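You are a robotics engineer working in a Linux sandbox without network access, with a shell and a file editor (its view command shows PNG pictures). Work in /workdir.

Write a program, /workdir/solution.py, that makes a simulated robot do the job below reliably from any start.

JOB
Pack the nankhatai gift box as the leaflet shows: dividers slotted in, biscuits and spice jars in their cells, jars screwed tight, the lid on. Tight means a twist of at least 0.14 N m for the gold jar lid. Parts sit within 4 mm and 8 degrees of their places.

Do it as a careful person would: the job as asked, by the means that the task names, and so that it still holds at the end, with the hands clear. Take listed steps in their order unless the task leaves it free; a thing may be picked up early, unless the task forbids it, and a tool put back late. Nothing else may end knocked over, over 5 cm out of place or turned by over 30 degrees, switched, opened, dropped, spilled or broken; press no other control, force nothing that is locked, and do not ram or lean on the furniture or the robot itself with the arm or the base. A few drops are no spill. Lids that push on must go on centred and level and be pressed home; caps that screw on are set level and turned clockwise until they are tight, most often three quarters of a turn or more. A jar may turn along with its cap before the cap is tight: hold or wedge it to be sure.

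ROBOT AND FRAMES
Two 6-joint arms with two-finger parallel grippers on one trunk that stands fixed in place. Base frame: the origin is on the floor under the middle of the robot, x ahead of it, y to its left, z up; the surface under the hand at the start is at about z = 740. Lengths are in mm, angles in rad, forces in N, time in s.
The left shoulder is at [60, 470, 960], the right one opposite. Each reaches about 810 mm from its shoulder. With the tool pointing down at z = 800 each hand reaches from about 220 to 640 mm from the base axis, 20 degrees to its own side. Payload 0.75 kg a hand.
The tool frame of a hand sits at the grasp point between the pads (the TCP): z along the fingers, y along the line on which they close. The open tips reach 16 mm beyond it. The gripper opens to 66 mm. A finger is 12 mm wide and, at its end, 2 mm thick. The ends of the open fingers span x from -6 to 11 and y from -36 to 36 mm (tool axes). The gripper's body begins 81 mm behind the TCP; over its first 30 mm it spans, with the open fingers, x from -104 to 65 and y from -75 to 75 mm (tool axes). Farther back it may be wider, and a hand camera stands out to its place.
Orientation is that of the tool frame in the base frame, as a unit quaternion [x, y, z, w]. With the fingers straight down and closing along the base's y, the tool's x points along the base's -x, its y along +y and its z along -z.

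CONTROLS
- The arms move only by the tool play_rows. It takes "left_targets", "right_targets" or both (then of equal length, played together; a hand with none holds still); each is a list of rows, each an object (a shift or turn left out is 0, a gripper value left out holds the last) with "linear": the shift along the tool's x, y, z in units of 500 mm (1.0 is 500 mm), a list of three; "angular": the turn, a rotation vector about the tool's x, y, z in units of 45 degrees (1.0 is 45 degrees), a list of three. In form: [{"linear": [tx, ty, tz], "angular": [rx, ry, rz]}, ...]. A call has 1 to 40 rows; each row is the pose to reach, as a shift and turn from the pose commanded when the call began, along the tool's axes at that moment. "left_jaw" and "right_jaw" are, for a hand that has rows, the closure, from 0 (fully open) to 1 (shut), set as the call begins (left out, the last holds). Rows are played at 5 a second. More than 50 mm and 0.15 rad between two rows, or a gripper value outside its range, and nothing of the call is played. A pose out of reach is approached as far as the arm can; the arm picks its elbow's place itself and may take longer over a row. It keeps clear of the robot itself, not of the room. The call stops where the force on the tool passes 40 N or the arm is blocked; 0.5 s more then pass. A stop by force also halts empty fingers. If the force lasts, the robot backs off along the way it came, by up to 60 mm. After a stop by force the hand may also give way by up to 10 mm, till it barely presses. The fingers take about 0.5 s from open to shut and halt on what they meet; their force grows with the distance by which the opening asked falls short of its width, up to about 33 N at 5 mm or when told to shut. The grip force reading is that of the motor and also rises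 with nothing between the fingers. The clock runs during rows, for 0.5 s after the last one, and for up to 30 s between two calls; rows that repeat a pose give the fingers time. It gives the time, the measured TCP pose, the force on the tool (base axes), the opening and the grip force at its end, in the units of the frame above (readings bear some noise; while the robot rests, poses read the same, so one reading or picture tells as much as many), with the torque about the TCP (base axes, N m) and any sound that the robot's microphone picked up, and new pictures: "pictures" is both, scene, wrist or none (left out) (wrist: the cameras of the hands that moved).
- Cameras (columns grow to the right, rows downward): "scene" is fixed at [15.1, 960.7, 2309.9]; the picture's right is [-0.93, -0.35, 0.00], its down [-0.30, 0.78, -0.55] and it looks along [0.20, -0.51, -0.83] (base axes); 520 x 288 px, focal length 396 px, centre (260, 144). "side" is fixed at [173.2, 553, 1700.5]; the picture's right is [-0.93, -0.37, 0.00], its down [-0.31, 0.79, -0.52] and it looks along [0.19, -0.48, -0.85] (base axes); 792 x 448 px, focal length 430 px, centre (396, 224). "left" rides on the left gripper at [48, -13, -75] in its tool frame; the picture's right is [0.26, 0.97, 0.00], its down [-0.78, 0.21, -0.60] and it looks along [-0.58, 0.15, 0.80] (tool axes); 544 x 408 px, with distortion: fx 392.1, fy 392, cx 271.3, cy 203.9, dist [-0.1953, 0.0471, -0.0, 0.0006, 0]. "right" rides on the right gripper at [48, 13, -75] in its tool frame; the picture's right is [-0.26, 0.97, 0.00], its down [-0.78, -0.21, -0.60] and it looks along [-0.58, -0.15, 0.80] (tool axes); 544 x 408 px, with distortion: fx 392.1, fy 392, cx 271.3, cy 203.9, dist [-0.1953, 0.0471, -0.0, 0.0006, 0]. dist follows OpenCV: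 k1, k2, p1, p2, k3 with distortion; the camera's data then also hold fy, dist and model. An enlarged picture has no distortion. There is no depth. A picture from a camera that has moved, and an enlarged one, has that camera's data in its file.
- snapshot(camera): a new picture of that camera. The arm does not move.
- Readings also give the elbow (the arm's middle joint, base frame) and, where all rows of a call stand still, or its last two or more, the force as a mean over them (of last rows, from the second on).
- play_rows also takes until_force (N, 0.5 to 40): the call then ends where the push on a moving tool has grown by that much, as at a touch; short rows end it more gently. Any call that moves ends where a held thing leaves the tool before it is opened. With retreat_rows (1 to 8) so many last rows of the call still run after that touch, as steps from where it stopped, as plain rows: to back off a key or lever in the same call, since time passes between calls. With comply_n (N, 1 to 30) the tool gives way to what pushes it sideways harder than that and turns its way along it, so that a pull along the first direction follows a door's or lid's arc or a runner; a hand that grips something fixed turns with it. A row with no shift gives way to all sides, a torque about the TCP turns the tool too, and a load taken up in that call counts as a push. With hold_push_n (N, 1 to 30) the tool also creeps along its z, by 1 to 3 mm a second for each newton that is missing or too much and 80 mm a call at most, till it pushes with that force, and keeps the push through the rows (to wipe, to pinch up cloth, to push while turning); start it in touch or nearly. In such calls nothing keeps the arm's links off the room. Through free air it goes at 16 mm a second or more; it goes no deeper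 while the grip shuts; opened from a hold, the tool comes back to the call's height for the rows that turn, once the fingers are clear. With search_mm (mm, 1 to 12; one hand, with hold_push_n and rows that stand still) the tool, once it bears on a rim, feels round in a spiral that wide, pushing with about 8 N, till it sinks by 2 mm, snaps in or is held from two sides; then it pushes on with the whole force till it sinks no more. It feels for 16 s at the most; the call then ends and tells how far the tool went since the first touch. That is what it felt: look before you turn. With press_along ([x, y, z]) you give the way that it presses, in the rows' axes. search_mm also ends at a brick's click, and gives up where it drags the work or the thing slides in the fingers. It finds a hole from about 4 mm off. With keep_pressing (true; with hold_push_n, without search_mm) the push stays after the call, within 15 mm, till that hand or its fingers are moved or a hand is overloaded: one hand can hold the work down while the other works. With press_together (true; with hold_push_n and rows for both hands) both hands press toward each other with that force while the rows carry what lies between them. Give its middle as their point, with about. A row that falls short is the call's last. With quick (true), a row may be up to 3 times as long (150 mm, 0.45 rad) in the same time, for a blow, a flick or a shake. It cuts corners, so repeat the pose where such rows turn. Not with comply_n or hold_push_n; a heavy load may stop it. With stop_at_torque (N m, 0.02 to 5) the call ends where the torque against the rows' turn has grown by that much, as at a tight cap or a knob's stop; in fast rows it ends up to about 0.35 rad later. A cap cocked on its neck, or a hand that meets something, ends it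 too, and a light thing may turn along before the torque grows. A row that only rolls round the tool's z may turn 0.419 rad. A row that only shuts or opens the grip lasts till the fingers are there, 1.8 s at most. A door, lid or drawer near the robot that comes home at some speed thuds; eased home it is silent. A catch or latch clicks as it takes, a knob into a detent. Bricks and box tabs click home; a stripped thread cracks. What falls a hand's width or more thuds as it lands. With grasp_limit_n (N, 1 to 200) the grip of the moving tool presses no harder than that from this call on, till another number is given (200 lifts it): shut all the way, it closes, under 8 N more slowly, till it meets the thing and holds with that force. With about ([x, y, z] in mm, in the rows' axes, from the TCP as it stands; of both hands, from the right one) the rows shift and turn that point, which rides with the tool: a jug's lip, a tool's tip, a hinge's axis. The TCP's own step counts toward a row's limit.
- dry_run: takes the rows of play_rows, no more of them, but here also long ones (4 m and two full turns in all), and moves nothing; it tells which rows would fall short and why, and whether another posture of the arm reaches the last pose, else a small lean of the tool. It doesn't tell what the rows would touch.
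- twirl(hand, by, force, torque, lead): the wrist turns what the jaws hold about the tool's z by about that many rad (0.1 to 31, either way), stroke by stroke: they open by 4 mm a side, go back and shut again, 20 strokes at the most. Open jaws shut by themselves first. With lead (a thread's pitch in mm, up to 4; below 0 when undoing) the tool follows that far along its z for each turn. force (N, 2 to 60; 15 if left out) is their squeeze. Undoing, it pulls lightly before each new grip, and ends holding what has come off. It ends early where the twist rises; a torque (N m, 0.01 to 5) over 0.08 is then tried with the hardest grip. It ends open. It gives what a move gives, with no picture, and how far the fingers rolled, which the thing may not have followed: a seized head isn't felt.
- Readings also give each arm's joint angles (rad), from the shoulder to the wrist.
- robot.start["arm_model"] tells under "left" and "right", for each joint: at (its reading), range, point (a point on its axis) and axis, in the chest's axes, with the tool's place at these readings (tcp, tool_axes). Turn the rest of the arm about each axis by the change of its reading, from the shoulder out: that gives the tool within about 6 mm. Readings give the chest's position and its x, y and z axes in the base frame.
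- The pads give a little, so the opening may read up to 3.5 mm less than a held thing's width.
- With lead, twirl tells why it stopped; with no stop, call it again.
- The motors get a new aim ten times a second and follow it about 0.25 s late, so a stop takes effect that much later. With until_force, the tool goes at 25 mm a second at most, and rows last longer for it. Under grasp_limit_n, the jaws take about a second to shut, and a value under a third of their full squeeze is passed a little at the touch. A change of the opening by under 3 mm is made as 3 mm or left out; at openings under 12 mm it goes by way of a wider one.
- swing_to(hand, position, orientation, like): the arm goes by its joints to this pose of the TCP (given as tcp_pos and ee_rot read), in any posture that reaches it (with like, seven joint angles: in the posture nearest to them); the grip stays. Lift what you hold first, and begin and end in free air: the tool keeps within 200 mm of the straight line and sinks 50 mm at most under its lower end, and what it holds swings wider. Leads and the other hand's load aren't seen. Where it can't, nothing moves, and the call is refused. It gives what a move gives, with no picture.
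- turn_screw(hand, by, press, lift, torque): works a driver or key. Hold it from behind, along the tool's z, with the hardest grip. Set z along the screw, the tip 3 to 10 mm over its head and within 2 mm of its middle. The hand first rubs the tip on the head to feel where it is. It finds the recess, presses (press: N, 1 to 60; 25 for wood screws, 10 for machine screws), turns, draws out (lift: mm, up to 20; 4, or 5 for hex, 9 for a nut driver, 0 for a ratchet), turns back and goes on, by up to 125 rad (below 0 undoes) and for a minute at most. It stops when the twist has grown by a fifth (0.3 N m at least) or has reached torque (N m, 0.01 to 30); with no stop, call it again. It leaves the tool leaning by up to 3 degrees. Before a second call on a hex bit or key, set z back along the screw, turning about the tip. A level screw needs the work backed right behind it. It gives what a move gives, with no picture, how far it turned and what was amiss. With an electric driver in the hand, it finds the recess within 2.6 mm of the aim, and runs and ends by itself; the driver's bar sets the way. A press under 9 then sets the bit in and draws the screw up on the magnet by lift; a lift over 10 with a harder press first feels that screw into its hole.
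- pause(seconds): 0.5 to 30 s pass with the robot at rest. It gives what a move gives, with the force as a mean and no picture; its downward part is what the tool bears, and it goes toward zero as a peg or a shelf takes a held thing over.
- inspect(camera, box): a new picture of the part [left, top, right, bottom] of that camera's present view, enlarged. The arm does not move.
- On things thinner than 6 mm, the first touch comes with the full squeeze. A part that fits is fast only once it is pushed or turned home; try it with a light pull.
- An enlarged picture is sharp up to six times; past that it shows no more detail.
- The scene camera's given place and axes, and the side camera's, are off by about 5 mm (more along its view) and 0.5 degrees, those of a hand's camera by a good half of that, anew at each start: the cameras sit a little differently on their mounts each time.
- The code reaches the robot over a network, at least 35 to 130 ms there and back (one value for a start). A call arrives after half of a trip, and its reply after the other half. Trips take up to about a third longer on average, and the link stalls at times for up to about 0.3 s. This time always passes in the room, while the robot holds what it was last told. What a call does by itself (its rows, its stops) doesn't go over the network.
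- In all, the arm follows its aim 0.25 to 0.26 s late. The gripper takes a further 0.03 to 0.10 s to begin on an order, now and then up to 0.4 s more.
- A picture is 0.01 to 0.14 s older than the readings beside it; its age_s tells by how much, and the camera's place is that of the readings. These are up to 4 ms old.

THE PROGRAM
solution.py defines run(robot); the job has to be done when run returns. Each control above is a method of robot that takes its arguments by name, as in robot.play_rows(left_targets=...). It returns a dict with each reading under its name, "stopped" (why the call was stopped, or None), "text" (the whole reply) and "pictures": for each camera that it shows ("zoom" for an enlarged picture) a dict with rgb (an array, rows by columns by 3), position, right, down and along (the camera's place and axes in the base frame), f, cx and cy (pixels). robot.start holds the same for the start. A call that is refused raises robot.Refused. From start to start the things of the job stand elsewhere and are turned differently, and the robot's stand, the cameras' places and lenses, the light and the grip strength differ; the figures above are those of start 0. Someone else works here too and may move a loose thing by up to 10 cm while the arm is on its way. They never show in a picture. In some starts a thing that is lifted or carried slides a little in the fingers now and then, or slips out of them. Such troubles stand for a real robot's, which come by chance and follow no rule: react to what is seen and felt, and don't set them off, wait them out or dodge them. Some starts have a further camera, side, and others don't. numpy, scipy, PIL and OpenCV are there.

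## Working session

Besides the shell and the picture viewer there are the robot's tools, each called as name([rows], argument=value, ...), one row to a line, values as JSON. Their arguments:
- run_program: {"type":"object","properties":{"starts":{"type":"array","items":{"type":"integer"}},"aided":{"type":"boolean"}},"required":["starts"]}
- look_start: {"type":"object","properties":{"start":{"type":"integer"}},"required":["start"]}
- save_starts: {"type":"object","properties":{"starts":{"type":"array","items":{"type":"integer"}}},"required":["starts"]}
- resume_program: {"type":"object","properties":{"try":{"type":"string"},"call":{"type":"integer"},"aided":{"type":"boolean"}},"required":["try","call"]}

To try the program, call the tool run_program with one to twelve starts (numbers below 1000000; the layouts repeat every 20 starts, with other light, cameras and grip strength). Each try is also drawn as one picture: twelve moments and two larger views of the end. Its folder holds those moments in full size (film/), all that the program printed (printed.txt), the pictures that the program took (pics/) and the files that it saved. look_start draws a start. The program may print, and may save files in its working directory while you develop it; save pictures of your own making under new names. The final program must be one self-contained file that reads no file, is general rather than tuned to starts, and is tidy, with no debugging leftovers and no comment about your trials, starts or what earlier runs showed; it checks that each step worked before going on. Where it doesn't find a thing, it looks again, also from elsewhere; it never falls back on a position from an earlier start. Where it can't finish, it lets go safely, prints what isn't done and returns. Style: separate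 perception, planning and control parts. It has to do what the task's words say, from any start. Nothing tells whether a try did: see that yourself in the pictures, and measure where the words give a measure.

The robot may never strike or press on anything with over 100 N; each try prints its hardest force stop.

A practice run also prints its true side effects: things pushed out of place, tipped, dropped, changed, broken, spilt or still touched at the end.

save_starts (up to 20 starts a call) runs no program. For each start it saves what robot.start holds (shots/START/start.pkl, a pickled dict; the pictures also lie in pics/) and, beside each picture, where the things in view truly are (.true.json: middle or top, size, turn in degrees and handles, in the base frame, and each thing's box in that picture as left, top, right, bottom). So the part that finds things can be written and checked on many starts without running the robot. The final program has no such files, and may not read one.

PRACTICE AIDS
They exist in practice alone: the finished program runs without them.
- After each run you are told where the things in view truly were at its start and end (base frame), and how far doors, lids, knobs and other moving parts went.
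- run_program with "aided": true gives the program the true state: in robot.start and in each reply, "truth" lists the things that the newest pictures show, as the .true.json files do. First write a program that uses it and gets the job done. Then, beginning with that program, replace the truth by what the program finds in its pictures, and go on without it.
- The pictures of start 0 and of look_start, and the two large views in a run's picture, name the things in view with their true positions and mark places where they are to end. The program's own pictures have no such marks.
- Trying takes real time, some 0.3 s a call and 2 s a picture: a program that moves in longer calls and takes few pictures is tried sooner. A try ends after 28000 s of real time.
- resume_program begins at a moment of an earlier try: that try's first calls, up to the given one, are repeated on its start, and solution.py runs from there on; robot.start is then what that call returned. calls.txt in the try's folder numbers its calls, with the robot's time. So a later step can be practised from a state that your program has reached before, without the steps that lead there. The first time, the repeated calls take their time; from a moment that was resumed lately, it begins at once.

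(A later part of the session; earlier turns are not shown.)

run_program(starts=[460,461,462,463,464,465,466,467,468,469,470,471])

```text
start 460: the program ran to its end; ended at 1362 s after 796 calls; force stops 0; side effects: none; picture: runs/067_start460/film.png
truly, at the start (base frame, mm): gift box middle [434.0, 25.0, 753.0], turned -77.0 degrees; long divider middle [480.0, 300.0, 758.0], turned -90.0 degrees; long divider middle [520.0, 300.0, 758.0], turned -90.0 degrees; short divider middle [560.0, 300.0, 758.0], turned -90.0 degrees; short divider middle [600.0, 300.0, 758.0], turned -90.0 degrees; square saffron jar middle [415.0, 373.0, 770.0], turned -23.0 degrees; square pistachio jar middle [429.0, 249.0, 770.0], turned -77.0 degrees; square clove jar middle [517.0, 474.0, 762.0], turned 68.0 degrees; cardamom biscuit case middle [315.0, -338.0, 764.0], turned 177.0 degrees; rose biscuit case middle [288.0, -155.0, 764.0], turned -90.0 degrees; cocoa biscuit case middle [376.0, -438.0, 756.0], turned -170.0 degrees; cocoa biscuit case middle [360.0, -158.0, 764.0], turned 47.0 degrees; rose biscuit case middle [387.0, -337.0, 764.0], turned -90.0 degrees; cardamom biscuit case middle [317.0, -255.0, 764.0], turned -90.0 degrees; gift box lid middle [532.0, -255.0, 786.0], turned -90.0 degrees; gold jar lid middle [328.0, 417.0, 754.0], turned -39.0 degrees
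truly, at the end (base frame, mm): gift box middle [349.0, -15.0, 753.0], turned 1.0 degrees; long divider middle [349.0, -44.0, 756.0], turned 1.0 degrees; long divider middle [349.0, 14.0, 756.0], turned 1.0 degrees; short divider middle [318.0, -15.0, 756.0], turned 91.0 degrees; short divider middle [380.0, -14.0, 756.0], turned 91.0 degrees; square saffron jar middle [286.0, -16.0, 768.0], turned 91.0 degrees; square pistachio jar middle [348.0, -15.0, 768.0], turned -176.0 degrees; square clove jar middle [411.0, -14.0, 768.0], turned 91.0 degrees; cardamom biscuit case middle [410.0, 44.0, 762.0], turned -93.0 degrees; rose biscuit case middle [347.0, 42.0, 762.0], turned -87.0 degrees; cocoa biscuit case middle [286.0, 44.0, 762.0], turned 146.0 degrees; cocoa biscuit case middle [412.0, -70.0, 762.0], turned 138.0 degrees; rose biscuit case middle [350.0, -71.0, 762.0], turned 32.0 degrees; cardamom biscuit case middle [287.0, -72.0, 762.0], turned -89.0 degrees; gift box lid middle [348.0, -16.0, 784.0], turned 1.0 degrees; gold jar lid middle [411.0, -14.0, 787.0], turned 38.0 degrees
The saffron jar isn't in its place.
The clove jar isn't in its place.
The rose biscuit isn't in its place.
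The cardamom biscuit isn't in its place.
The cardamom biscuit isn't in its place.
The box is packed and closed.

start 461: the program ran to its end; ended at 1154 s after 716 calls; force stops 0; side effects: none; picture: runs/067_start461/film.png
truly, at the start (base frame, mm): gift box middle [498.0, -83.0, 753.0], turned -93.0 degrees; long divider middle [490.0, 185.0, 758.0], turned -94.0 degrees; long divider middle [530.0, 183.0, 758.0], turned -94.0 degrees; short divider middle [570.0, 180.0, 758.0], turned -94.0 degrees; short divider middle [610.0, 177.0, 758.0], turned -94.0 degrees; square saffron jar middle [443.0, 233.0, 770.0], turned -1.0 degrees; square pistachio jar middle [370.0, 91.0, 770.0], turned 80.0 degrees; square clove jar middle [333.0, 306.0, 770.0], turned -135.0 degrees; cardamom biscuit case middle [336.0, -536.0, 756.0], turned -153.0 degrees; rose biscuit case middle [300.0, -246.0, 764.0], turned -34.0 degrees; cocoa biscuit case middle [317.0, -437.0, 764.0], turned -90.0 degrees; cocoa biscuit case middle [387.0, -273.0, 764.0], turned -90.0 degrees; rose biscuit case middle [494.0, -530.0, 756.0], turned -166.0 degrees; cardamom biscuit case middle [317.0, -355.0, 764.0], turned -90.0 degrees; gift box lid middle [532.0, -355.0, 786.0], turned -90.0 degrees; gold jar lid middle [558.0, 393.0, 746.0], turned -176.0 degrees
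truly, at the end (base frame, mm): gift box middle [324.0, -42.0, 753.0], turned 179.0 degrees; long divider middle [325.0, -13.0, 756.0], turned 179.0 degrees; long divider middle [323.0, -71.0, 756.0], turned 179.0 degrees; short divider middle [355.0, -43.0, 756.0], turned -91.0 degrees; short divider middle [292.0, -41.0, 757.0], turned -91.0 degrees; square saffron jar middle [387.0, -43.0, 768.0], turned -92.0 degrees; square pistachio jar middle [324.0, -43.0, 768.0], turned 178.0 degrees; square clove jar middle [264.0, -39.0, 768.0], turned 179.0 degrees; cardamom biscuit case middle [261.0, -99.0, 762.0], turned -95.0 degrees; rose biscuit case middle [325.0, 15.0, 762.0], turned -125.0 degrees; cocoa biscuit case middle [385.0, -101.0, 762.0], turned -46.0 degrees; cocoa biscuit case middle [262.0, 18.0, 762.0], turned -2.0 degrees; rose biscuit case middle [324.0, -99.0, 762.0], turned -107.0 degrees; cardamom biscuit case middle [388.0, 14.0, 762.0], turned -46.0 degrees; gift box lid middle [322.0, -42.0, 784.0], turned -2.0 degrees; gold jar lid middle [264.0, -39.0, 787.0], turned -67.0 degrees
The pistachio jar isn't in its place.
The box is packed and closed.

start 462: the program ran to its end; ended at 1227 s after 730 calls; force stops 0; side effects: none; picture: runs/067_start462/film.png
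truly, at the start (base frame, mm): gift box middle [524.0, 40.0, 753.0], turned 177.0 degrees; long divider middle [480.0, 300.0, 758.0], turned -90.0 degrees; long divider middle [520.0, 300.0, 758.0], turned -90.0 degrees; short divider middle [560.0, 300.0, 758.0], turned -90.0 degrees; short divider middle [600.0, 300.0, 758.0], turned -90.0 degrees; square saffron jar middle [310.0, 452.0, 762.0], turned -90.0 degrees; square pistachio jar middle [433.0, 212.0, 770.0], turned 151.0 degrees; square clove jar middle [413.0, 289.0, 770.0], turned 18.0 degrees; cardamom biscuit case middle [388.0, -284.0, 764.0], turned 73.0 degrees; rose biscuit case middle [277.0, -144.0, 762.0], turned 40.0 degrees; cocoa biscuit case middle [342.0, -363.0, 764.0], turned 77.0 degrees; cocoa biscuit case middle [387.0, -173.0, 764.0], turned -90.0 degrees; rose biscuit case middle [445.0, -425.0, 756.0], turned 7.0 degrees; cardamom biscuit case middle [295.0, -272.0, 764.0], turned -123.0 degrees; gift box lid middle [532.0, -255.0, 786.0], turned -90.0 degrees; gold jar lid middle [485.0, 453.0, 746.0], turned -129.0 degrees
truly, at the end (base frame, mm): gift box middle [349.0, -11.0, 753.0], turned -2.0 degrees; long divider middle [348.0, -40.0, 756.0], turned 178.0 degrees; long divider middle [350.0, 19.0, 756.0], turned 178.0 degrees; short divider middle [380.0, -12.0, 756.0], turned 88.0 degrees; short divider middle [318.0, -10.0, 756.0], turned 88.0 degrees; square saffron jar middle [412.0, -11.0, 768.0], turned -1.0 degrees; square pistachio jar middle [349.0, -13.0, 768.0], turned -92.0 degrees; square clove jar middle [285.0, -8.0, 768.0], turned -1.0 degrees; cardamom biscuit case middle [284.0, -66.0, 762.0], turned 87.0 degrees; rose biscuit case middle [347.0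, -69.0, 762.0], turned -114.0 degrees; cocoa biscuit case middle [288.0, 50.0, 762.0], turned 104.0 degrees; cocoa biscuit case middle [410.0, -71.0, 762.0], turned -2.0 degrees; rose biscuit case middle [350.0, 46.0, 762.0], turned -145.0 degrees; cardamom biscuit case middle [414.0, 44.0, 762.0], turned 55.0 degrees; gift box lid middle [349.0, -10.0, 784.0], turned -2.0 degrees; gold jar lid middle [285.0, -8.0, 787.0], turned -68.0 degrees
Trouble: stopped in row 5 (left hand): the held thing left the tool; the commanded pose is now the measured one.
Trouble: the pistachio jar is no longer where it was.
The pistachio jar isn't in its place.
The box is packed and closed.

start 463: the program ran to its end; ended at 1180 s after 699 calls; force stops 0; side effects: none; picture: runs/067_start463/film.png
truly, at the start (base frame, mm): gift box middle [513.0, -26.0, 753.0], turned 83.0 degrees; long divider middle [480.0, 250.0, 758.0], turned -90.0 degrees; long divider middle [520.0, 250.0, 758.0], turned -90.0 degrees; short divider middle [560.0, 250.0, 758.0], turned -90.0 degrees; short divider middle [600.0, 250.0, 758.0], turned -90.0 degrees; square saffron jar middle [419.0, 258.0, 770.0], turned -73.0 degrees; square pistachio jar middle [410.0, 170.0, 770.0], turned -90.0 degrees; square clove jar middle [458.0, 409.0, 762.0], turned -81.0 degrees; cardamom biscuit case middle [306.0, -487.0, 756.0], turned 104.0 degrees; rose biscuit case middle [283.0, -222.0, 762.0], turned -97.0 degrees; cocoa biscuit case middle [326.0, -391.0, 764.0], turned -88.0 degrees; cocoa biscuit case middle [392.0, -225.0, 764.0], turned -88.0 degrees; rose biscuit case middle [391.0, -341.0, 764.0], turned 96.0 degrees; cardamom biscuit case middle [324.0, -309.0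, 764.0], turned -88.0 degrees; gift box lid middle [542.0, -359.0, 786.0], turned -86.0 degrees; gold jar lid middle [359.0, 401.0, 746.0], turned 180.0 degrees
truly, at the end (base frame, mm): gift box middle [335.0, -42.0, 753.0], turned 166.0 degrees; long divider middle [328.0, -71.0, 756.0], turned -14.0 degrees; long divider middle [343.0, -14.0, 756.0], turned -14.0 degrees; short divider middle [305.0, -35.0, 756.0], turned 76.0 degrees; short divider middle [365.0, -50.0, 756.0], turned 76.0 degrees; square saffron jar middle [277.0, -27.0, 768.0], turned 76.0 degrees; square pistachio jar middle [335.0, -43.0, 768.0], turned -14.0 degrees; square clove jar middle [396.0, -55.0, 768.0], turned 166.0 degrees; cardamom biscuit case middle [258.0, -83.0, 762.0], turned -135.0 degrees; rose biscuit case middle [349.0, 15.0, 762.0], turned -177.0 degrees; cocoa biscuit case middle [382.0, -114.0, 762.0], turned 17.0 degrees; cocoa biscuit case middle [289.0, 30.0, 762.0], turned 2.0 degrees; rose biscuit case middle [320.0, -98.0, 762.0], turned -159.0 degrees; cardamom biscuit case middle [411.0, -2.0, 762.0], turned 91.0 degrees; gift box lid middle [336.0, -42.0, 784.0], turned -15.0 degrees; gold jar lid middle [396.0, -55.0, 787.0], turned 153.0 degrees
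The cocoa biscuit has caught on something.
The box is packed and closed.

start 464: the program ran to its end; ended at 1395 s after 797 calls; force stops 0; side effects: none; picture: runs/067_start464/film.png
truly, at the start (base frame, mm): gift box middle [554.0, -53.0, 753.0], turned -89.0 degrees; long divider middle [582.0, 232.0, 758.0], turned -89.0 degrees; long divider middle [622.0, 233.0, 758.0], turned -89.0 degrees; short divider middle [662.0, 234.0, 758.0], turned -89.0 degrees; short divider middle [702.0, 235.0, 758.0], turned -89.0 degrees; square saffron jar middle [458.0, 238.0, 770.0], turned 120.0 degrees; square pistachio jar middle [514.0, 150.0, 770.0], turned -89.0 degrees; square clove jar middle [398.0, 401.0, 762.0], turned -41.0 degrees; cardamom biscuit case middle [487.0, -305.0, 764.0], turned -90.0 degrees; rose biscuit case middle [378.0, -190.0, 762.0], turned 125.0 degrees; cocoa biscuit case middle [426.0, -474.0, 756.0], turned 139.0 degrees; cocoa biscuit case middle [487.0, -223.0, 764.0], turned -90.0 degrees; rose biscuit case middle [487.0, -387.0, 764.0], turned -90.0 degrees; cardamom biscuit case middle [405.0, -327.0, 764.0], turned 114.0 degrees; gift box lid middle [632.0, -305.0, 786.0], turned -90.0 degrees; gold jar lid middle [622.0, 449.0, 746.0], turned -18.0 degrees
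truly, at the end (base frame, mm): gift box middle [408.0, -19.0, 753.0], turned -99.0 degrees; long divider middle [379.0, -14.0, 756.0], turned -99.0 degrees; long divider middle [437.0, -24.0, 756.0], turned -99.0 degrees; short divider middle [403.0, -50.0, 756.0], turned -9.0 degrees; short divider middle [413.0, 12.0, 757.0], turned -9.0 degrees; square saffron jar middle [419.0, 42.0, 768.0], turned 170.0 degrees; square pistachio jar middle [408.0, -19.0, 768.0], turned -8.0 degrees; square clove jar middle [398.0, -81.0, 768.0], turned 81.0 degrees; rose biscuit case middle [466.0, -28.0, 762.0], turned -19.0 degrees; cocoa biscuit case middle [341.0, -71.0, 762.0], turned 176.0 degrees; cocoa biscuit case middle [476.0, 34.0, 762.0], turned -24.0 degrees; rose biscuit case middle [350.0, -12.0, 762.0], turned -68.0 degrees; cardamom biscuit case middle [362.0, 52.0, 762.0], turned 120.0 degrees; gift box lid middle [409.0, -20.0, 784.0], turned -99.0 degrees; gold jar lid middle [419.0, 42.0, 787.0], turned -53.0 degrees; gold jar lid middle [408.0, -19.0, 787.0], turned 46.0 degrees
Trouble: the left hand has shut to 0.0 mm instead of 2.5 mm.
Trouble: the saffron jar is no longer where it was.
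The clove jar isn't in its place.
The cardamom biscuit isn't in its place.
The saffron jar isn't in its place.
The cocoa biscuit isn't in its place.
The box is packed and closed.

start 465: the program ran to its end; ended at 1156 s after 669 calls; force stops 0; side effects: none; picture: runs/067_start465/film.png
truly, at the start (base frame, mm): gift box middle [494.0, 73.0, 753.0], turned -164.0 degrees; long divider middle [490.0, 344.0, 758.0], turned -91.0 degrees; long divider middle [530.0, 343.0, 758.0], turned -91.0 degrees; short divider middle [570.0, 342.0, 758.0], turned -91.0 degrees; short divider middle [610.0, 341.0, 758.0], turned -91.0 degrees; square saffron jar middle [420.0, 346.0, 770.0], turned -91.0 degrees; square pistachio jar middle [445.0, 268.0, 770.0], turned -99.0 degrees; square clove jar middle [331.0, 353.0, 770.0], turned 99.0 degrees; cardamom biscuit case middle [387.0, -205.0, 764.0], turned -90.0 degrees; rose biscuit case middle [317.0, -123.0, 764.0], turned -90.0 degrees; cocoa biscuit case middle [348.0, -299.0, 764.0], turned -177.0 degrees; cocoa biscuit case middle [387.0, -123.0, 764.0], turned -90.0 degrees; rose biscuit case middle [295.0, -374.0, 756.0], turned -165.0 degrees; cardamom biscuit case middle [317.0, -205.0, 764.0], turned -90.0 degrees; gift box lid middle [532.0, -205.0, 786.0], turned -90.0 degrees; gold jar lid middle [299.0, 504.0, 746.0], turned -98.0 degrees
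truly, at the end (base frame, mm): gift box middle [325.0, 50.0, 753.0], turned -7.0 degrees; long divider middle [321.0, 21.0, 756.0], turned 173.0 degrees; long divider middle [329.0, 79.0, 756.0], turned 173.0 degrees; short divider middle [356.0, 47.0, 756.0], turned 83.0 degrees; short divider middle [294.0, 54.0, 756.0], turned 83.0 degrees; square saffron jar middle [264.0, 59.0, 768.0], turned -7.0 degrees; square pistachio jar middle [325.0, 52.0, 768.0], turned -6.0 degrees; square clove jar middle [387.0, 43.0, 768.0], turned 173.0 degrees; cardamom biscuit case middle [258.0, 1.0, 762.0], turned -82.0 degrees; rose biscuit case middle [331.0, 107.0, 762.0], turned 159.0 degrees; cocoa biscuit case middle [270.0, 115.0, 762.0], turned 101.0 degrees; cocoa biscuit case middle [380.0, -14.0, 762.0], turned -81.0 degrees; rose biscuit case middle [319.0, -8.0, 762.0], turned -142.0 degrees; cardamom biscuit case middle [394.0, 99.0, 762.0], turned 83.0 degrees; gift box lid middle [326.0, 52.0, 784.0], turned -7.0 degrees; gold jar lid middle [325.0, 52.0, 787.0], turned 151.0 degrees
The box is packed and closed.

start 466: the program ran to its end; ended at 1194 s after 703 calls; force stops 0; side effects: none; picture: runs/067_start466/film.png
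truly, at the start (base frame, mm): gift box middle [494.0, 46.0, 753.0], turned -94.0 degrees; long divider middle [480.0, 300.0, 758.0], turned -90.0 degrees; long divider middle [520.0, 300.0, 758.0], turned -90.0 degrees; short divider middle [560.0, 300.0, 758.0], turned -90.0 degrees; short divider middle [600.0, 300.0, 758.0], turned -90.0 degrees; square saffron jar middle [324.0, 454.0, 762.0], turned 10.0 degrees; square pistachio jar middle [433.0, 207.0, 770.0], turned 14.0 degrees; square clove jar middle [401.0, 445.0, 766.0], turned -41.0 degrees; cardamom biscuit case middle [296.0, -253.0, 764.0], turned 0.0 degrees; rose biscuit case middle [307.0, -135.0, 764.0], turned 38.0 degrees; cocoa biscuit case middle [303.0, -372.0, 764.0], turned -45.0 degrees; cocoa biscuit case middle [387.0, -173.0, 764.0], turned -90.0 degrees; rose biscuit case middle [387.0, -337.0, 764.0], turned -90.0 degrees; cardamom biscuit case middle [457.0, -415.0, 756.0], turned -94.0 degrees; gift box lid middle [532.0, -255.0, 786.0], turned -90.0 degrees; gold jar lid middle [330.0, 380.0, 754.0], turned 90.0 degrees
truly, at the end (base frame, mm): gift box middle [339.0, -17.0, 753.0], turned 0.0 degrees; long divider middle [339.0, -46.0, 756.0], turned 0.0 degrees; long divider middle [339.0, 12.0, 756.0], turned 0.0 degrees; short divider middle [308.0, -17.0, 757.0], turned 90.0 degrees; short divider middle [370.0, -17.0, 756.0], turned 90.0 degrees; square saffron jar middle [277.0, -18.0, 768.0], turned 91.0 degrees; square pistachio jar middle [340.0, -15.0, 768.0], turned -178.0 degrees; square clove jar middle [401.0, -19.0, 768.0], turned -91.0 degrees; cardamom biscuit case middle [403.0, 39.0, 762.0], turned 44.0 degrees; rose biscuit case middle [340.0,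 -73.0, 762.0], turned 113.0 degrees; cocoa biscuit case middle [401.0, -75.0, 762.0], turned 60.0 degrees; cocoa biscuit case middle [275.0, 40.0, 762.0], turned 15.0 degrees; rose biscuit case middle [339.0, 41.0, 762.0], turned -165.0 degrees; gift box lid middle [339.0, -18.0, 784.0], turned 0.0 degrees; gold jar lid middle [401.0, -19.0, 787.0], turned 149.0 degrees; gold jar lid middle [277.0, -18.0, 787.0], turned 22.0 degrees
Trouble: the saffron jar is no longer where it was.
The box is packed and closed.

start 467: the program ran to its end; ended at 1304 s after 752 calls; force stops 0; side effects: none; picture: runs/067_start467/film.png
truly, at the start (base frame, mm): gift box middle [467.0, 108.0, 753.0], turned -97.0 degrees; long divider middle [480.0, 400.0, 758.0], turned -90.0 degrees; long divider middle [520.0, 400.0, 758.0], turned -90.0 degrees; short divider middle [560.0, 400.0, 758.0], turned -90.0 degrees; short divider middle [600.0, 400.0, 758.0], turned -90.0 degrees; square saffron jar middle [332.0, 574.0, 762.0], turned -2.0 degrees; square pistachio jar middle [401.0, 265.0, 767.0], turned 2.0 degrees; square clove jar middle [436.0, 541.0, 766.0], turned 172.0 degrees; cardamom biscuit case middle [315.0, -157.0, 764.0], turned 178.0 degrees; rose biscuit case middle [306.0, -71.0, 764.0], turned -55.0 degrees; cocoa biscuit case middle [322.0, -247.0, 764.0], turned -87.0 degrees; cocoa biscuit case middle [385.0, -80.0, 764.0], turned -87.0 degrees; rose biscuit case middle [392.0, -244.0, 764.0], turned -87.0 degrees; cardamom biscuit case middle [488.0, -340.0, 756.0], turned -173.0 degrees; gift box lid middle [533.0, -155.0, 786.0], turned -87.0 degrees; gold jar lid middle [513.0, 551.0, 746.0], turned 103.0 degrees
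truly, at the end (base frame, mm): gift box middle [318.0, 81.0, 753.0], turned -83.0 degrees; long divider middle [290.0, 77.0, 756.0], turned -83.0 degrees; long divider middle [347.0, 85.0, 756.0], turned -83.0 degrees; short divider middle [315.0, 112.0, 756.0], turned 7.0 degrees; short divider middle [322.0, 50.0, 756.0], turned 7.0 degrees; square saffron jar middle [309.0, 143.0, 768.0], turned 7.0 degrees; square pistachio jar middle [318.0, 83.0, 768.0], turned -83.0 degrees; square clove jar middle [326.0, 19.0, 768.0], turned 7.0 degrees; cardamom biscuit case middle [254.0, 139.0, 762.0], turned 6.0 degrees; rose biscuit case middle [261.0, 76.0, 762.0], turned 12.0 degrees; cocoa biscuit case middle [368.0, 150.0, 762.0], turned 12.0 degrees; cocoa biscuit case middle [268.0, 12.0, 762.0], turned -63.0 degrees; rose biscuit case middle [374.0, 88.0, 762.0], turned 26.0 degrees; cardamom biscuit case middle [383.0, 25.0, 762.0], turned -45.0 degrees; gift box lid middle [317.0, 81.0, 784.0], turned -83.0 degrees; gold jar lid middle [318.0, 83.0, 787.0], turned 8.0 degrees
Trouble: the clove jar is no longer where it was.
The pistachio jar isn't in its place.
The pistachio jar isn't in its place.
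The clove jar isn't in its place.
The box is packed and closed.

start 468: the program ran to its end; ended at 1365 s after 804 calls; force stops 0; side effects: none; picture: runs/067_start468/film.png
truly, at the start (base frame, mm): gift box middle [433.0, 73.0, 753.0], turned -159.0 degrees; long divider middle [480.0, 350.0, 758.0], turned -90.0 degrees; long divider middle [520.0, 350.0, 758.0], turned -90.0 degrees; short divider middle [560.0, 350.0, 758.0], turned -90.0 degrees; short divider middle [600.0, 350.0, 758.0], turned -90.0 degrees; square saffron jar middle [396.0, 354.0, 770.0], turned 147.0 degrees; square pistachio jar middle [410.0, 270.0, 770.0], turned -90.0 degrees; square clove jar middle [316.0, 346.0, 770.0], turned 108.0 degrees; cardamom biscuit case middle [387.0, -205.0, 764.0], turned -90.0 degrees; rose biscuit case middle [317.0, -123.0, 764.0], turned -90.0 degrees; cocoa biscuit case middle [294.0, -298.0, 764.0], turned -25.0 degrees; cocoa biscuit case middle [387.0, -123.0, 764.0], turned -90.0 degrees; rose biscuit case middle [445.0, -374.0, 756.0], turned 40.0 degrees; cardamom biscuit case middle [317.0, -205.0, 764.0], turned -90.0 degrees; gift box lid middle [532.0, -205.0, 786.0], turned -90.0 degrees; gold jar lid middle [386.0, 499.0, 746.0], turned -70.0 degrees
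truly, at the end (base frame, mm): gift box middle [325.0, 32.0, 753.0], turned -173.0 degrees; long divider middle [321.0, 61.0, 756.0], turned 7.0 degrees; long divider middle [328.0, 4.0, 756.0], turned 7.0 degrees; short divider middle [294.0, 28.0, 756.0], turned -83.0 degrees; short divider middle [355.0, 37.0, 756.0], turned -83.0 degrees; square saffron jar middle [386.0, 42.0, 768.0], turned 98.0 degrees; square pistachio jar middle [326.0, 32.0, 768.0], turned -173.0 degrees; square clove jar middle [262.0, 23.0, 768.0], turned 8.0 degrees; cardamom biscuit case middle [379.0, 98.0, 762.0], turned 127.0 degrees; rose biscuit case middle [332.0, -25.0, 762.0], turned -22.0 degrees; cocoa biscuit case middle [394.0, -17.0, 762.0], turned 73.0 degrees; cocoa biscuit case middle [254.0, 79.0, 762.0], turned -52.0 degrees; rose biscuit case middle [316.0, 90.0, 762.0], turned -13.0 degrees; cardamom biscuit case middle [271.0, -32.0, 762.0], turned -83.0 degrees; gift box lid middle [326.0, 32.0, 784.0], turned 7.0 degrees; gold jar lid middle [386.0, 42.0, 787.0], turned 164.0 degrees
The jar lid has caught on something.
The pistachio jar isn't in its place.
The clove jar isn't in its place.
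The saffron jar isn't in its place.
The saffron jar isn't in its place.
The box is packed and closed.

start 469: the program ran to its end; ended at 1315 s after 748 calls; force stops 1, the hardest at 40 N; side effects: none; picture: runs/067_start469/film.png
truly, at the start (base frame, mm): gift box middle [495.0, 24.0, 753.0], turned -88.0 degrees; long divider middle [480.0, 300.0, 758.0], turned -90.0 degrees; long divider middle [520.0, 300.0, 758.0], turned -90.0 degrees; short divider middle [560.0, 300.0, 758.0], turned -90.0 degrees; short divider middle [600.0, 300.0, 758.0], turned -90.0 degrees; square saffron jar middle [394.0, 353.0, 770.0], turned 165.0 degrees; square pistachio jar middle [400.0, 185.0, 770.0], turned 169.0 degrees; square clove jar middle [435.0, 446.0, 766.0], turned -164.0 degrees; cardamom biscuit case middle [401.0, -239.0, 764.0], turned -92.0 degrees; rose biscuit case middle [334.0, -155.0, 764.0], turned -92.0 degrees; cocoa biscuit case middle [401.0, -324.0, 764.0], turned -93.0 degrees; cocoa biscuit case middle [404.0, -157.0, 764.0], turned -92.0 degrees; rose biscuit case middle [426.0, -434.0, 756.0], turned -33.0 degrees; cardamom biscuit case middle [331.0, -237.0, 764.0], turned -92.0 degrees; gift box lid middle [546.0, -244.0, 786.0], turned -92.0 degrees; gold jar lid middle [298.0, 364.0, 754.0], turned 140.0 degrees
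truly, at the end (base frame, mm): gift box middle [331.0, 11.0, 753.0], turned -91.0 degrees; long divider middle [302.0, 11.0, 756.0], turned 89.0 degrees; long divider middle [360.0, 10.0, 756.0], turned -91.0 degrees; short divider middle [332.0, 42.0, 756.0], turned -1.0 degrees; short divider middle [331.0, -21.0, 756.0], turned -1.0 degrees; square saffron jar middle [330.0, 73.0, 768.0], turned -180.0 degrees; square pistachio jar middle [331.0, 11.0, 768.0], turned 180.0 degrees; square clove jar middle [333.0, -50.0, 768.0], turned 90.0 degrees; cardamom biscuit case middle [274.0, 74.0, 762.0], turned -63.0 degrees; rose biscuit case middle [274.0, 13.0, 762.0], turned -93.0 degrees; cocoa biscuit case middle [272.0, -51.0, 762.0], turned -78.0 degrees; cocoa biscuit case middle [389.0, 72.0, 762.0], turned 119.0 degrees; rose biscuit case middle [391.0, 10.0, 762.0], turned 0.0 degrees; cardamom biscuit case middle [388.0, -53.0, 762.0], turned -106.0 degrees; gift box lid middle [331.0, 12.0, 784.0], turned -90.0 degrees; gold jar lid middle [330.0, 73.0, 787.0], turned 86.0 degrees
The rose biscuit isn't in its place.
Trouble: the left hand has shut to 33.1 mm instead of 43.5 mm.
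The rose biscuit isn't in its place.
Trouble: stopped in row 2 (left hand): the held thing left the tool; the commanded pose is now the measured one.
The box is packed and closed.

start 470: the program ran to its end; ended at 1129 s after 647 calls; force stops 0; side effects: none; picture: runs/067_start470/film.png
truly, at the start (base frame, mm): gift box middle [486.0, -90.0, 753.0], turned -81.0 degrees; long divider middle [480.0, 200.0, 758.0], turned -90.0 degrees; long divider middle [520.0, 200.0, 758.0], turned -90.0 degrees; short divider middle [560.0, 200.0, 758.0], turned -90.0 degrees; short divider middle [600.0, 200.0, 758.0], turned -90.0 degrees; square saffron jar middle [431.0, 272.0, 770.0], turned 34.0 degrees; square pistachio jar middle [421.0, 85.0, 770.0], turned -80.0 degrees; square clove jar middle [450.0, 353.0, 762.0], turned -4.0 degrees; cardamom biscuit case middle [334.0, -339.0, 764.0], turned 1.0 degrees; rose biscuit case middle [317.0, -273.0, 764.0], turned -90.0 degrees; cocoa biscuit case middle [485.0, -511.0, 756.0], turned 77.0 degrees; cocoa biscuit case middle [387.0, -273.0, 764.0], turned -90.0 degrees; rose biscuit case middle [387.0, -437.0, 764.0], turned -90.0 degrees; cardamom biscuit case middle [357.0, -523.0, 756.0], turned 87.0 degrees; gift box lid middle [532.0, -355.0, 786.0], turned -90.0 degrees; gold jar lid middle [344.0, 298.0, 754.0], turned -97.0 degrees
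truly, at the end (base frame, mm): gift box middle [320.0, -30.0, 753.0], turned -14.0 degrees; long divider middle [312.0, -58.0, 756.0], turned 166.0 degrees; long divider middle [327.0, -2.0, 756.0], turned -14.0 degrees; short divider middle [289.0, -23.0, 756.0], turned -104.0 degrees; short divider middle [350.0, -38.0, 756.0], turned -104.0 degrees; square saffron jar middle [257.0, -15.0, 768.0], turned -14.0 degrees; square pistachio jar middle [320.0, -31.0, 768.0], turned -104.0 degrees; square clove jar middle [379.0, -45.0, 768.0], turned 76.0 degrees; cardamom biscuit case middle [395.0, 10.0, 762.0], turned 76.0 degrees; rose biscuit case middle [333.0, 26.0, 762.0], turned -88.0 degrees; cocoa biscuit case middle [367.0, -101.0, 762.0], turned 48.0 degrees; cocoa biscuit case middle [272.0, 40.0, 762.0], turned -88.0 degrees; rose biscuit case middle [306.0, -86.0, 762.0], turned -59.0 degrees; cardamom biscuit case middle [245.0, -71.0, 762.0], turned 133.0 degrees; gift box lid middle [321.0, -32.0, 784.0], turned -14.0 degrees; gold jar lid middle [257.0, -15.0, 787.0], turned -155.0 degrees
The box is packed and closed.

start 471: the program ran to its end; ended at 1274 s after 722 calls; force stops 0; side effects: none; picture: runs/067_start471/film.png
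truly, at the start (base frame, mm): gift box middle [452.0, 110.0, 753.0], turned -11.0 degrees; long divider middle [480.0, 400.0, 758.0], turned -90.0 degrees; long divider middle [520.0, 400.0, 758.0], turned -90.0 degrees; short divider middle [560.0, 400.0, 758.0], turned -90.0 degrees; short divider middle [600.0, 400.0, 758.0], turned -90.0 degrees; square saffron jar middle [449.0, 578.0, 762.0], turned 173.0 degrees; square pistachio jar middle [391.0, 298.0, 770.0], turned 118.0 degrees; square clove jar middle [410.0, 480.0, 770.0], turned -90.0 degrees; cardamom biscuit case middle [307.0, -234.0, 764.0], turned 168.0 degrees; rose biscuit case middle [291.0, -70.0, 764.0], turned 125.0 degrees; cocoa biscuit case middle [318.0, -311.0, 756.0], turned 131.0 degrees; cocoa biscuit case middle [387.0, -73.0, 764.0], turned -90.0 degrees; rose biscuit case middle [496.0, -339.0, 756.0], turned -41.0 degrees; cardamom biscuit case middle [317.0, -155.0, 764.0], turned -90.0 degrees; gift box lid middle [545.0, -127.0, 786.0], turned 178.0 degrees; gold jar lid middle [330.0, 480.0, 754.0], turned 90.0 degrees
truly, at the end (base frame, mm): gift box middle [321.0, 86.0, 753.0], turned -176.0 degrees; long divider middle [323.0, 57.0, 756.0], turned -176.0 degrees; long divider middle [320.0, 115.0, 756.0], turned -176.0 degrees; short divider middle [353.0, 88.0, 756.0], turned 94.0 degrees; short divider middle [290.0, 84.0, 756.0], turned 94.0 degrees; square saffron jar middle [384.0, 92.0, 768.0], turned -85.0 degrees; square pistachio jar middle [323.0, 88.0, 768.0], turned -84.0 degrees; square clove jar middle [260.0, 81.0, 768.0], turned -175.0 degrees; cardamom biscuit case middle [264.0, 25.0, 762.0], turned 171.0 degrees; rose biscuit case middle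 [323.0, 28.0, 762.0], turned 41.0 degrees; cocoa biscuit case middle [255.0, 140.0, 762.0], turned -29.0 degrees; cocoa biscuit case middle [387.0, 33.0, 762.0], turned -11.0 degrees; rose biscuit case middle [318.0, 144.0, 762.0], turned 173.0 degrees; cardamom biscuit case middle [380.0, 150.0, 762.0], turned 93.0 degrees; gift box lid middle [322.0, 88.0, 784.0], turned -176.0 degrees; gold jar lid middle [323.0, 88.0, 787.0], turned -92.0 degrees
Trouble: the clove jar is no longer where it was.
The box is packed and closed.
```

```bash
cd /workdir && cat ev.py && ls runs/067_start469 && python3 ev.py runs/067_* 2>&1 | tail -40
```

```text
"""ev.py RUN... : end errors from the last logged truth;  ev.py - : from pasted 'truly, at the end' lines"""
import re,sys,pickle,numpy as np
def judge(items,label):
    b=next(x for x in items if x[0]=='gift box'); a=np.radians(b[2]); R=np.array([[np.cos(a),np.sin(a)],[-np.sin(a),np.cos(a)]])
    s=next(x for x in items if 'saffron' in x[0]); flip=-1 if (R@(s[1][:2]-b[1][:2]))[0]>0 else 1
    P={'long':[(0,28.75),(0,-28.75)],'short':[(31.25,0),(-31.25,0)],'saffron':[(-62.5,0)],'pistachio':[(0,0)],'clove':[(62.5,0)],'cocoa':[(-62.5,57.5),(62.5,-57.5)],'rose':[(0,57.5),(0,-57.5)],'cardamom':[(62.5,57.5),(-62.5,-57.5)],'box lid':[(0,0)],'jar lid':[(-62.5,0),(0,0),(62.5,0)]}
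    Z={'long':756.5,'short':756.5,'saffron':768,'pistachio':768,'clove':768,'cocoa':762,'rose':762,'cardamom':762,'box lid':784,'jar lid':787}
    out=[];worst=(0,'');wy=0
    for n,c,y in items:
        k=next((k for k in P if k in n),None)
        if k is None: continue
        p=flip*R@(c[:2]-b[1][:2]); d=min(np.linalg.norm(p-q) for q in P[k]); dz=c[2]-Z[k]; e=np.hypot(d,dz)
        per=180 if k in('long','short') else 90; dy=(y-b[2]-90*(k=='short')+per/2)%per-per/2 if k in('long','short','saffron','pistachio','clove','box lid') else 0
        if k=='box lid': dy=(y-b[2]+90)%180-90
        worst=max(worst,(e,k)); wy=max(wy,abs(dy))
        if e>2.9 or abs(dy)>4: out.append('%s %.1f/%+.0f/%+.0f'%(k,d,dz,dy))
    print(label,'n',len(items),'worst %.1f %s, turn %.0f'%(*worst,wy),out)
if sys.argv[1]=='-':
    for i,l in enumerate(sys.stdin):
        it=[(m[0].strip(),np.array(eval(m[1])),float(m[2])) for m in re.findall(r'([a-z ]+) middle (\[[^\]]*\]), turned (-?[\d.]+)',l)]
        if it: judge(it,i)
else:
    for r in sys.argv[1:]:
        f=open(r+'/truth.pkl','rb')
        while 1:
            try: n,t=pickle.load(f)
            except EOFError: break
        try: judge([(x['name'],np.array(x['centre'],float),x['yaw']) for x in t],r)
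        except StopIteration: print(r,'no box')
calls.txt
film
film.png
pics
printed.txt
solution.py
Traceback (most recent call last):
  File "/workdir/ev.py", line 24, in <module>
    f=open(r+'/truth.pkl','rb')
FileNotFoundError: [Errno 2] No such file or directory: 'runs/067_start460/truth.pkl'
```

```bash
cd /workdir && cat > ends067.txt <<'EOF'
460: gift box middle [349.0, -15.0, 753.0], turned 1.0 degrees; long divider middle [349.0, -44.0, 756.0], turned 1.0 degrees; long divider middle [349.0, 14.0, 756.0], turned 1.0 degrees; short divider middle [318.0, -15.0, 756.0], turned 91.0 degrees; short divider middle [380.0, -14.0, 756.0], turned 91.0 degrees; square saffron jar middle [286.0, -16.0, 768.0], turned 91.0 degrees; square pistachio jar middle [348.0, -15.0, 768.0], turned -176.0 degrees; square clove jar middle [411.0, -14.0, 768.0], turned 91.0 degrees; cardamom biscuit case middle [410.0, 44.0, 762.0], turned -93.0 degrees; rose biscuit case middle [347.0, 42.0, 762.0], turned -87.0 degrees; cocoa biscuit case middle [286.0, 44.0, 762.0], turned 146.0 degrees; cocoa biscuit case middle [412.0, -70.0, 762.0], turned 138.0 degrees; rose biscuit case middle [350.0, -71.0, 762.0], turned 32.0 degrees; cardamom biscuit case middle [287.0, -72.0, 762.0], turned -89.0 degrees; gift box lid middle [348.0, -16.0, 784.0], turned 1.0 degrees; gold jar lid middle [411.0, -14.0, 787.0], turned 38.0 degrees
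461: gift box middle [324.0, -42.0, 753.0], turned 179.0 degrees; long divider middle [325.0, -13.0, 756.0], turned 179.0 degrees; long divider middle [323.0, -71.0, 756.0], turned 179.0 degrees; short divider middle [355.0, -43.0, 756.0], turned -91.0 degrees; short divider middle [292.0, -41.0, 757.0], turned -91.0 degrees; square saffron jar middle [387.0, -43.0, 768.0], turned -92.0 degrees; square pistachio jar middle [324.0, -43.0, 768.0], turned 178.0 degrees; square clove jar middle [264.0, -39.0, 768.0], turned 179.0 degrees; cardamom biscuit case middle [261.0, -99.0, 762.0], turned -95.0 degrees; rose biscuit case middle [325.0, 15.0, 762.0], turned -125.0 degrees; cocoa biscuit case middle [385.0, -101.0, 762.0], turned -46.0 degrees; cocoa biscuit case middle [262.0, 18.0, 762.0], turned -2.0 degrees; rose biscuit case middle [324.0, -99.0, 762.0], turned -107.0 degrees; cardamom biscuit case middle [388.0, 14.0, 762.0], turned -46.0 degrees; gift box lid middle [322.0, -42.0, 784.0], turned -2.0 degrees; gold jar lid middle [264.0, -39.0, 787.0], turned -67.0 degrees
462: gift box middle [349.0, -11.0, 753.0], turned -2.0 degrees; long divider middle [348.0, -40.0, 756.0], turned 178.0 degrees; long divider middle [350.0, 19.0, 756.0], turned 178.0 degrees; short divider middle [380.0, -12.0, 756.0], turned 88.0 degrees; short divider middle [318.0, -10.0, 756.0], turned 88.0 degrees; square saffron jar middle [412.0, -11.0, 768.0], turned -1.0 degrees; square pistachio jar middle [349.0, -13.0, 768.0], turned -92.0 degrees; square clove jar middle [285.0, -8.0, 768.0], turned -1.0 degrees; cardamom biscuit case middle [284.0, -66.0, 762.0], turned 87.0 degrees; rose biscuit case middle [347.0, -69.0, 762.0], turned -114.0 degrees; cocoa biscuit case middle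 [288.0, 50.0, 762.0], turned 104.0 degrees; cocoa biscuit case middle [410.0, -71.0, 762.0], turned -2.0 degrees; rose biscuit case middle [350.0, 46.0, 762.0], turned -145.0 degrees; cardamom biscuit case middle [414.0, 44.0, 762.0], turned 55.0 degrees; gift box lid middle [349.0, -10.0, 784.0], turned -2.0 degrees; gold jar lid middle [285.0, -8.0, 787.0], turned -68.0 degrees
463: gift box middle [335.0, -42.0, 753.0], turned 166.0 degrees; long divider middle [328.0, -71.0, 756.0], turned -14.0 degrees; long divider middle [343.0, -14.0, 756.0], turned -14.0 degrees; short divider middle [305.0, -35.0, 756.0], turned 76.0 degrees; short divider middle [365.0, -50.0, 756.0], turned 76.0 degrees; square saffron jar middle [277.0, -27.0, 768.0], turned 76.0 degrees; square pistachio jar middle [335.0, -43.0, 768.0], turned -14.0 degrees; square clove jar middle [396.0, -55.0, 768.0], turned 166.0 degrees; cardamom biscuit case middle [258.0, -83.0, 762.0], turned -135.0 degrees; rose biscuit case middle [349.0, 15.0, 762.0], turned -177.0 degrees; cocoa biscuit case middle [382.0, -114.0, 762.0], turned 17.0 degrees; cocoa biscuit case middle [289.0, 30.0, 762.0], turned 2.0 degrees; rose biscuit case middle [320.0, -98.0, 762.0], turned -159.0 degrees; cardamom biscuit case middle [411.0, -2.0, 762.0], turned 91.0 degrees; gift box lid middle [336.0, -42.0, 784.0], turned -15.0 degrees; gold jar lid middle [396.0, -55.0, 787.0], turned 153.0 degrees
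464: gift box middle [408.0, -19.0, 753.0], turned -99.0 degrees; long divider middle [379.0, -14.0, 756.0], turned -99.0 degrees; long divider middle [437.0, -24.0, 756.0], turned -99.0 degrees; short divider middle [403.0, -50.0, 756.0], turned -9.0 degrees; short divider middle [413.0, 12.0, 757.0], turned -9.0 degrees; square saffron jar middle [419.0, 42.0, 768.0], turned 170.0 degrees; square pistachio jar middle [408.0, -19.0, 768.0], turned -8.0 degrees; square clove jar middle [398.0, -81.0, 768.0], turned 81.0 degrees; rose biscuit case middle [466.0, -28.0, 762.0], turned -19.0 degrees; cocoa biscuit case middle [341.0, -71.0, 762.0], turned 176.0 degrees; cocoa biscuit case middle [476.0, 34.0, 762.0], turned -24.0 degrees; rose biscuit case middle [350.0, -12.0, 762.0], turned -68.0 degrees; cardamom biscuit case middle [362.0, 52.0, 762.0], turned 120.0 degrees; gift box lid middle [409.0, -20.0, 784.0], turned -99.0 degrees; gold jar lid middle [419.0, 42.0, 787.0], turned -53.0 degrees; gold jar lid middle [408.0, -19.0, 787.0], turned 46.0 degrees
465: gift box middle [325.0, 50.0, 753.0], turned -7.0 degrees; long divider middle [321.0, 21.0, 756.0], turned 173.0 degrees; long divider middle [329.0, 79.0, 756.0], turned 173.0 degrees; short divider middle [356.0, 47.0, 756.0], turned 83.0 degrees; short divider middle [294.0, 54.0, 756.0], turned 83.0 degrees; square saffron jar middle [264.0, 59.0, 768.0], turned -7.0 degrees; square pistachio jar middle [325.0, 52.0, 768.0], turned -6.0 degrees; square clove jar middle [387.0, 43.0, 768.0], turned 173.0 degrees; cardamom biscuit case middle [258.0, 1.0, 762.0], turned -82.0 degrees; rose biscuit case middle [331.0, 107.0, 762.0], turned 159.0 degrees; cocoa biscuit case middle [270.0, 115.0, 762.0], turned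 101.0 degrees; cocoa biscuit case middle [380.0, -14.0, 762.0], turned -81.0 degrees; rose biscuit case middle [319.0, -8.0, 762.0], turned -142.0 degrees; cardamom biscuit case middle [394.0, 99.0, 762.0], turned 83.0 degrees; gift box lid middle [326.0, 52.0, 784.0], turned -7.0 degrees; gold jar lid middle [325.0, 52.0, 787.0], turned 151.0 degrees
466: gift box middle [339.0, -17.0, 753.0], turned 0.0 degrees; long divider middle [339.0, -46.0, 756.0], turned 0.0 degrees; long divider middle [339.0, 12.0, 756.0], turned 0.0 degrees; short divider middle [308.0, -17.0, 757.0], turned 90.0 degrees; short divider middle [370.0, -17.0, 756.0], turned 90.0 degrees; square saffron jar middle [277.0, -18.0, 768.0], turned 91.0 degrees; square pistachio jar middle [340.0, -15.0, 768.0], turned -178.0 degrees; square clove jar middle [401.0, -19.0, 768.0], turned -91.0 degrees; cardamom biscuit case middle [403.0, 39.0, 762.0], turned 44.0 degrees; rose biscuit case middle [340.0, -73.0, 762.0], turned 113.0 degrees; cocoa biscuit case middle [401.0, -75.0, 762.0], turned 60.0 degrees; cocoa biscuit case middle [275.0, 40.0, 762.0], turned 15.0 degrees; rose biscuit case middle [339.0, 41.0, 762.0], turned -165.0 degrees; gift box lid middle [339.0, -18.0, 784.0], turned 0.0 degrees; gold jar lid middle [401.0, -19.0, 787.0], turned 149.0 degrees; gold jar lid middle [277.0, -18.0, 787.0], turned 22.0 degrees
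467: gift box middle [318.0, 81.0, 753.0], turned -83.0 degrees; long divider middle [290.0, 77.0, 756.0], turned -83.0 degrees; long divider middle [347.0, 85.0, 756.0], turned -83.0 degrees; short divider middle [315.0, 112.0, 756.0], turned 7.0 degrees; short divider middle [322.0, 50.0, 756.0], turned 7.0 degrees; square saffron jar middle [309.0, 143.0, 768.0], turned 7.0 degrees; square pistachio jar middle [318.0, 83.0, 768.0], turned -83.0 degrees; square clove jar middle [326.0, 19.0, 768.0], turned 7.0 degrees; cardamom biscuit case middle [254.0, 139.0, 762.0], turned 6.0 degrees; rose biscuit case middle [261.0, 76.0, 762.0], turned 12.0 degrees; cocoa biscuit case middle [368.0, 150.0, 762.0], turned 12.0 degrees; cocoa biscuit case middle [268.0, 12.0, 762.0], turned -63.0 degrees; rose biscuit case middle [374.0, 88.0, 762.0], turned 26.0 degrees; cardamom biscuit case middle [383.0, 25.0, 762.0], turned -45.0 degrees; gift box lid middle [317.0, 81.0, 784.0], turned -83.0 degrees; gold jar lid middle [318.0, 83.0, 787.0], turned 8.0 degrees
468: gift box middle [325.0, 32.0, 753.0], turned -173.0 degrees; long divider middle [321.0, 61.0, 756.0], turned 7.0 degrees; long divider middle [328.0, 4.0, 756.0], turned 7.0 degrees; short divider middle [294.0, 28.0, 756.0], turned -83.0 degrees; short divider middle [355.0, 37.0, 756.0], turned -83.0 degrees; square saffron jar middle [386.0, 42.0, 768.0], turned 98.0 degrees; square pistachio jar middle [326.0, 32.0, 768.0], turned -173.0 degrees; square clove jar middle [262.0, 23.0, 768.0], turned 8.0 degrees; cardamom biscuit case middle [379.0, 98.0, 762.0], turned 127.0 degrees; rose biscuit case middle [332.0, -25.0, 762.0], turned -22.0 degrees; cocoa biscuit case middle [394.0, -17.0, 762.0], turned 73.0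 degrees; cocoa biscuit case middle [254.0, 79.0, 762.0], turned -52.0 degrees; rose biscuit case middle [316.0, 90.0, 762.0], turned -13.0 degrees; cardamom biscuit case middle [271.0, -32.0, 762.0], turned -83.0 degrees; gift box lid middle [326.0, 32.0, 784.0], turned 7.0 degrees; gold jar lid middle [386.0, 42.0, 787.0], turned 164.0 degrees
469: gift box middle [331.0, 11.0, 753.0], turned -91.0 degrees; long divider middle [302.0, 11.0, 756.0], turned 89.0 degrees; long divider middle [360.0, 10.0, 756.0], turned -91.0 degrees; short divider middle [332.0, 42.0, 756.0], turned -1.0 degrees; short divider middle [331.0, -21.0, 756.0], turned -1.0 degrees; square saffron jar middle [330.0, 73.0, 768.0], turned -180.0 degrees; square pistachio jar middle [331.0, 11.0, 768.0], turned 180.0 degrees; square clove jar middle [333.0, -50.0, 768.0], turned 90.0 degrees; cardamom biscuit case middle [274.0, 74.0, 762.0], turned -63.0 degrees; rose biscuit case middle [274.0, 13.0, 762.0], turned -93.0 degrees; cocoa biscuit case middle [272.0, -51.0, 762.0], turned -78.0 degrees; cocoa biscuit case middle [389.0, 72.0, 762.0], turned 119.0 degrees; rose biscuit case middle [391.0, 10.0, 762.0], turned 0.0 degrees; cardamom biscuit case middle [388.0, -53.0, 762.0], turned -106.0 degrees; gift box lid middle [331.0, 12.0, 784.0], turned -90.0 degrees; gold jar lid middle [330.0, 73.0, 787.0], turned 86.0 degrees
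470: gift box middle [320.0, -30.0, 753.0], turned -14.0 degrees; long divider middle [312.0, -58.0, 756.0], turned 166.0 degrees; long divider middle [327.0, -2.0, 756.0], turned -14.0 degrees; short divider middle [289.0, -23.0, 756.0], turned -104.0 degrees; short divider middle [350.0, -38.0, 756.0], turned -104.0 degrees; square saffron jar middle [257.0, -15.0, 768.0], turned -14.0 degrees; square pistachio jar middle [320.0, -31.0, 768.0], turned -104.0 degrees; square clove jar middle [379.0, -45.0, 768.0], turned 76.0 degrees; cardamom biscuit case middle [395.0, 10.0, 762.0], turned 76.0 degrees; rose biscuit case middle [333.0, 26.0, 762.0], turned -88.0 degrees; cocoa biscuit case middle [367.0, -101.0, 762.0], turned 48.0 degrees; cocoa biscuit case middle [272.0, 40.0, 762.0], turned -88.0 degrees; rose biscuit case middle [306.0, -86.0, 762.0], turned -59.0 degrees; cardamom biscuit case middle [245.0, -71.0, 762.0], turned 133.0 degrees; gift box lid middle [321.0, -32.0, 784.0], turned -14.0 degrees; gold jar lid middle [257.0, -15.0, 787.0], turned -155.0 degrees
471: gift box middle [321.0, 86.0, 753.0], turned -176.0 degrees; long divider middle [323.0, 57.0, 756.0], turned -176.0 degrees; long divider middle [320.0, 115.0, 756.0], turned -176.0 degrees; short divider middle [353.0, 88.0, 756.0], turned 94.0 degrees; short divider middle [290.0, 84.0, 756.0], turned 94.0 degrees; square saffron jar middle [384.0, 92.0, 768.0], turned -85.0 degrees; square pistachio jar middle [323.0, 88.0, 768.0], turned -84.0 degrees; square clove jar middle [260.0, 81.0, 768.0], turned -175.0 degrees; cardamom biscuit case middle [264.0, 25.0, 762.0], turned 171.0 degrees; rose biscuit case middle [323.0, 28.0, 762.0], turned 41.0 degrees; cocoa biscuit case middle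 [255.0, 140.0, 762.0], turned -29.0 degrees; cocoa biscuit case middle [387.0, 33.0, 762.0], turned -11.0 degrees; rose biscuit case middle [318.0, 144.0, 762.0], turned 173.0 degrees; cardamom biscuit case middle [380.0, 150.0, 762.0], turned 93.0 degrees; gift box lid middle [322.0, 88.0, 784.0], turned -176.0 degrees; gold jar lid middle [323.0, 88.0, 787.0], turned -92.0 degrees
EOF
python3 ev.py - < ends067.txt; grep -n "stopped\|force" runs/067_start469/calls.txt | head; ls runs/067_start469/pics | tail -30 | tr '\n' ' '; for r in 464 466; do ls runs/067_start$r/pics | tail -6 | tr '\n' ' '; echo; done
```

```text
0 n 16 worst 2.6 cocoa, turn 3 []
1 n 16 worst 3.1 jar lid, turn 1 ['clove 3.1/+0/+0', 'jar lid 3.1/+0/+0']
2 n 16 worst 2.2 saffron, turn 1 []
3 n 16 worst 2.6 saffron, turn 1 []
4 n 16 worst 2.3 rose, turn 1 []
5 n 16 worst 2.2 box lid, turn 1 []
6 n 16 worst 2.2 pistachio, turn 2 []
7 n 16 worst 3.1 cardamom, turn 0 ['cardamom 3.1/+0/+0']
8 n 16 worst 3.1 cocoa, turn 1 ['cocoa 3.1/+0/+0']
9 n 16 worst 3.4 clove, turn 1 ['clove 3.4/+0/+1']
10 n 16 worst 2.4 saffron, turn 0 []
11 n 16 worst 2.8 pistachio, turn 2 []
760_left.json 760_left.png 762_left.json 762_left.png 764_left.json 764_left.png 766_left.json 766_left.png 768_left.json 768_left.png 770_left.json 770_left.png 772_left.json 772_left.png 774_left.json 774_left.png 776_left.json 776_left.png 779_left.json 779_left.png 781_left.json 781_left.png 784_right.json 784_right.png 786_right.json 786_right.png 792_right.json 792_right.png 803_right.json 803_right.png 835_right.json 835_right.png 841_right.json 841_right.png 853_right.json 853_right.png 
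738_right.json 738_right.png 744_right.json 744_right.png 757_right.json 757_right.png 
```

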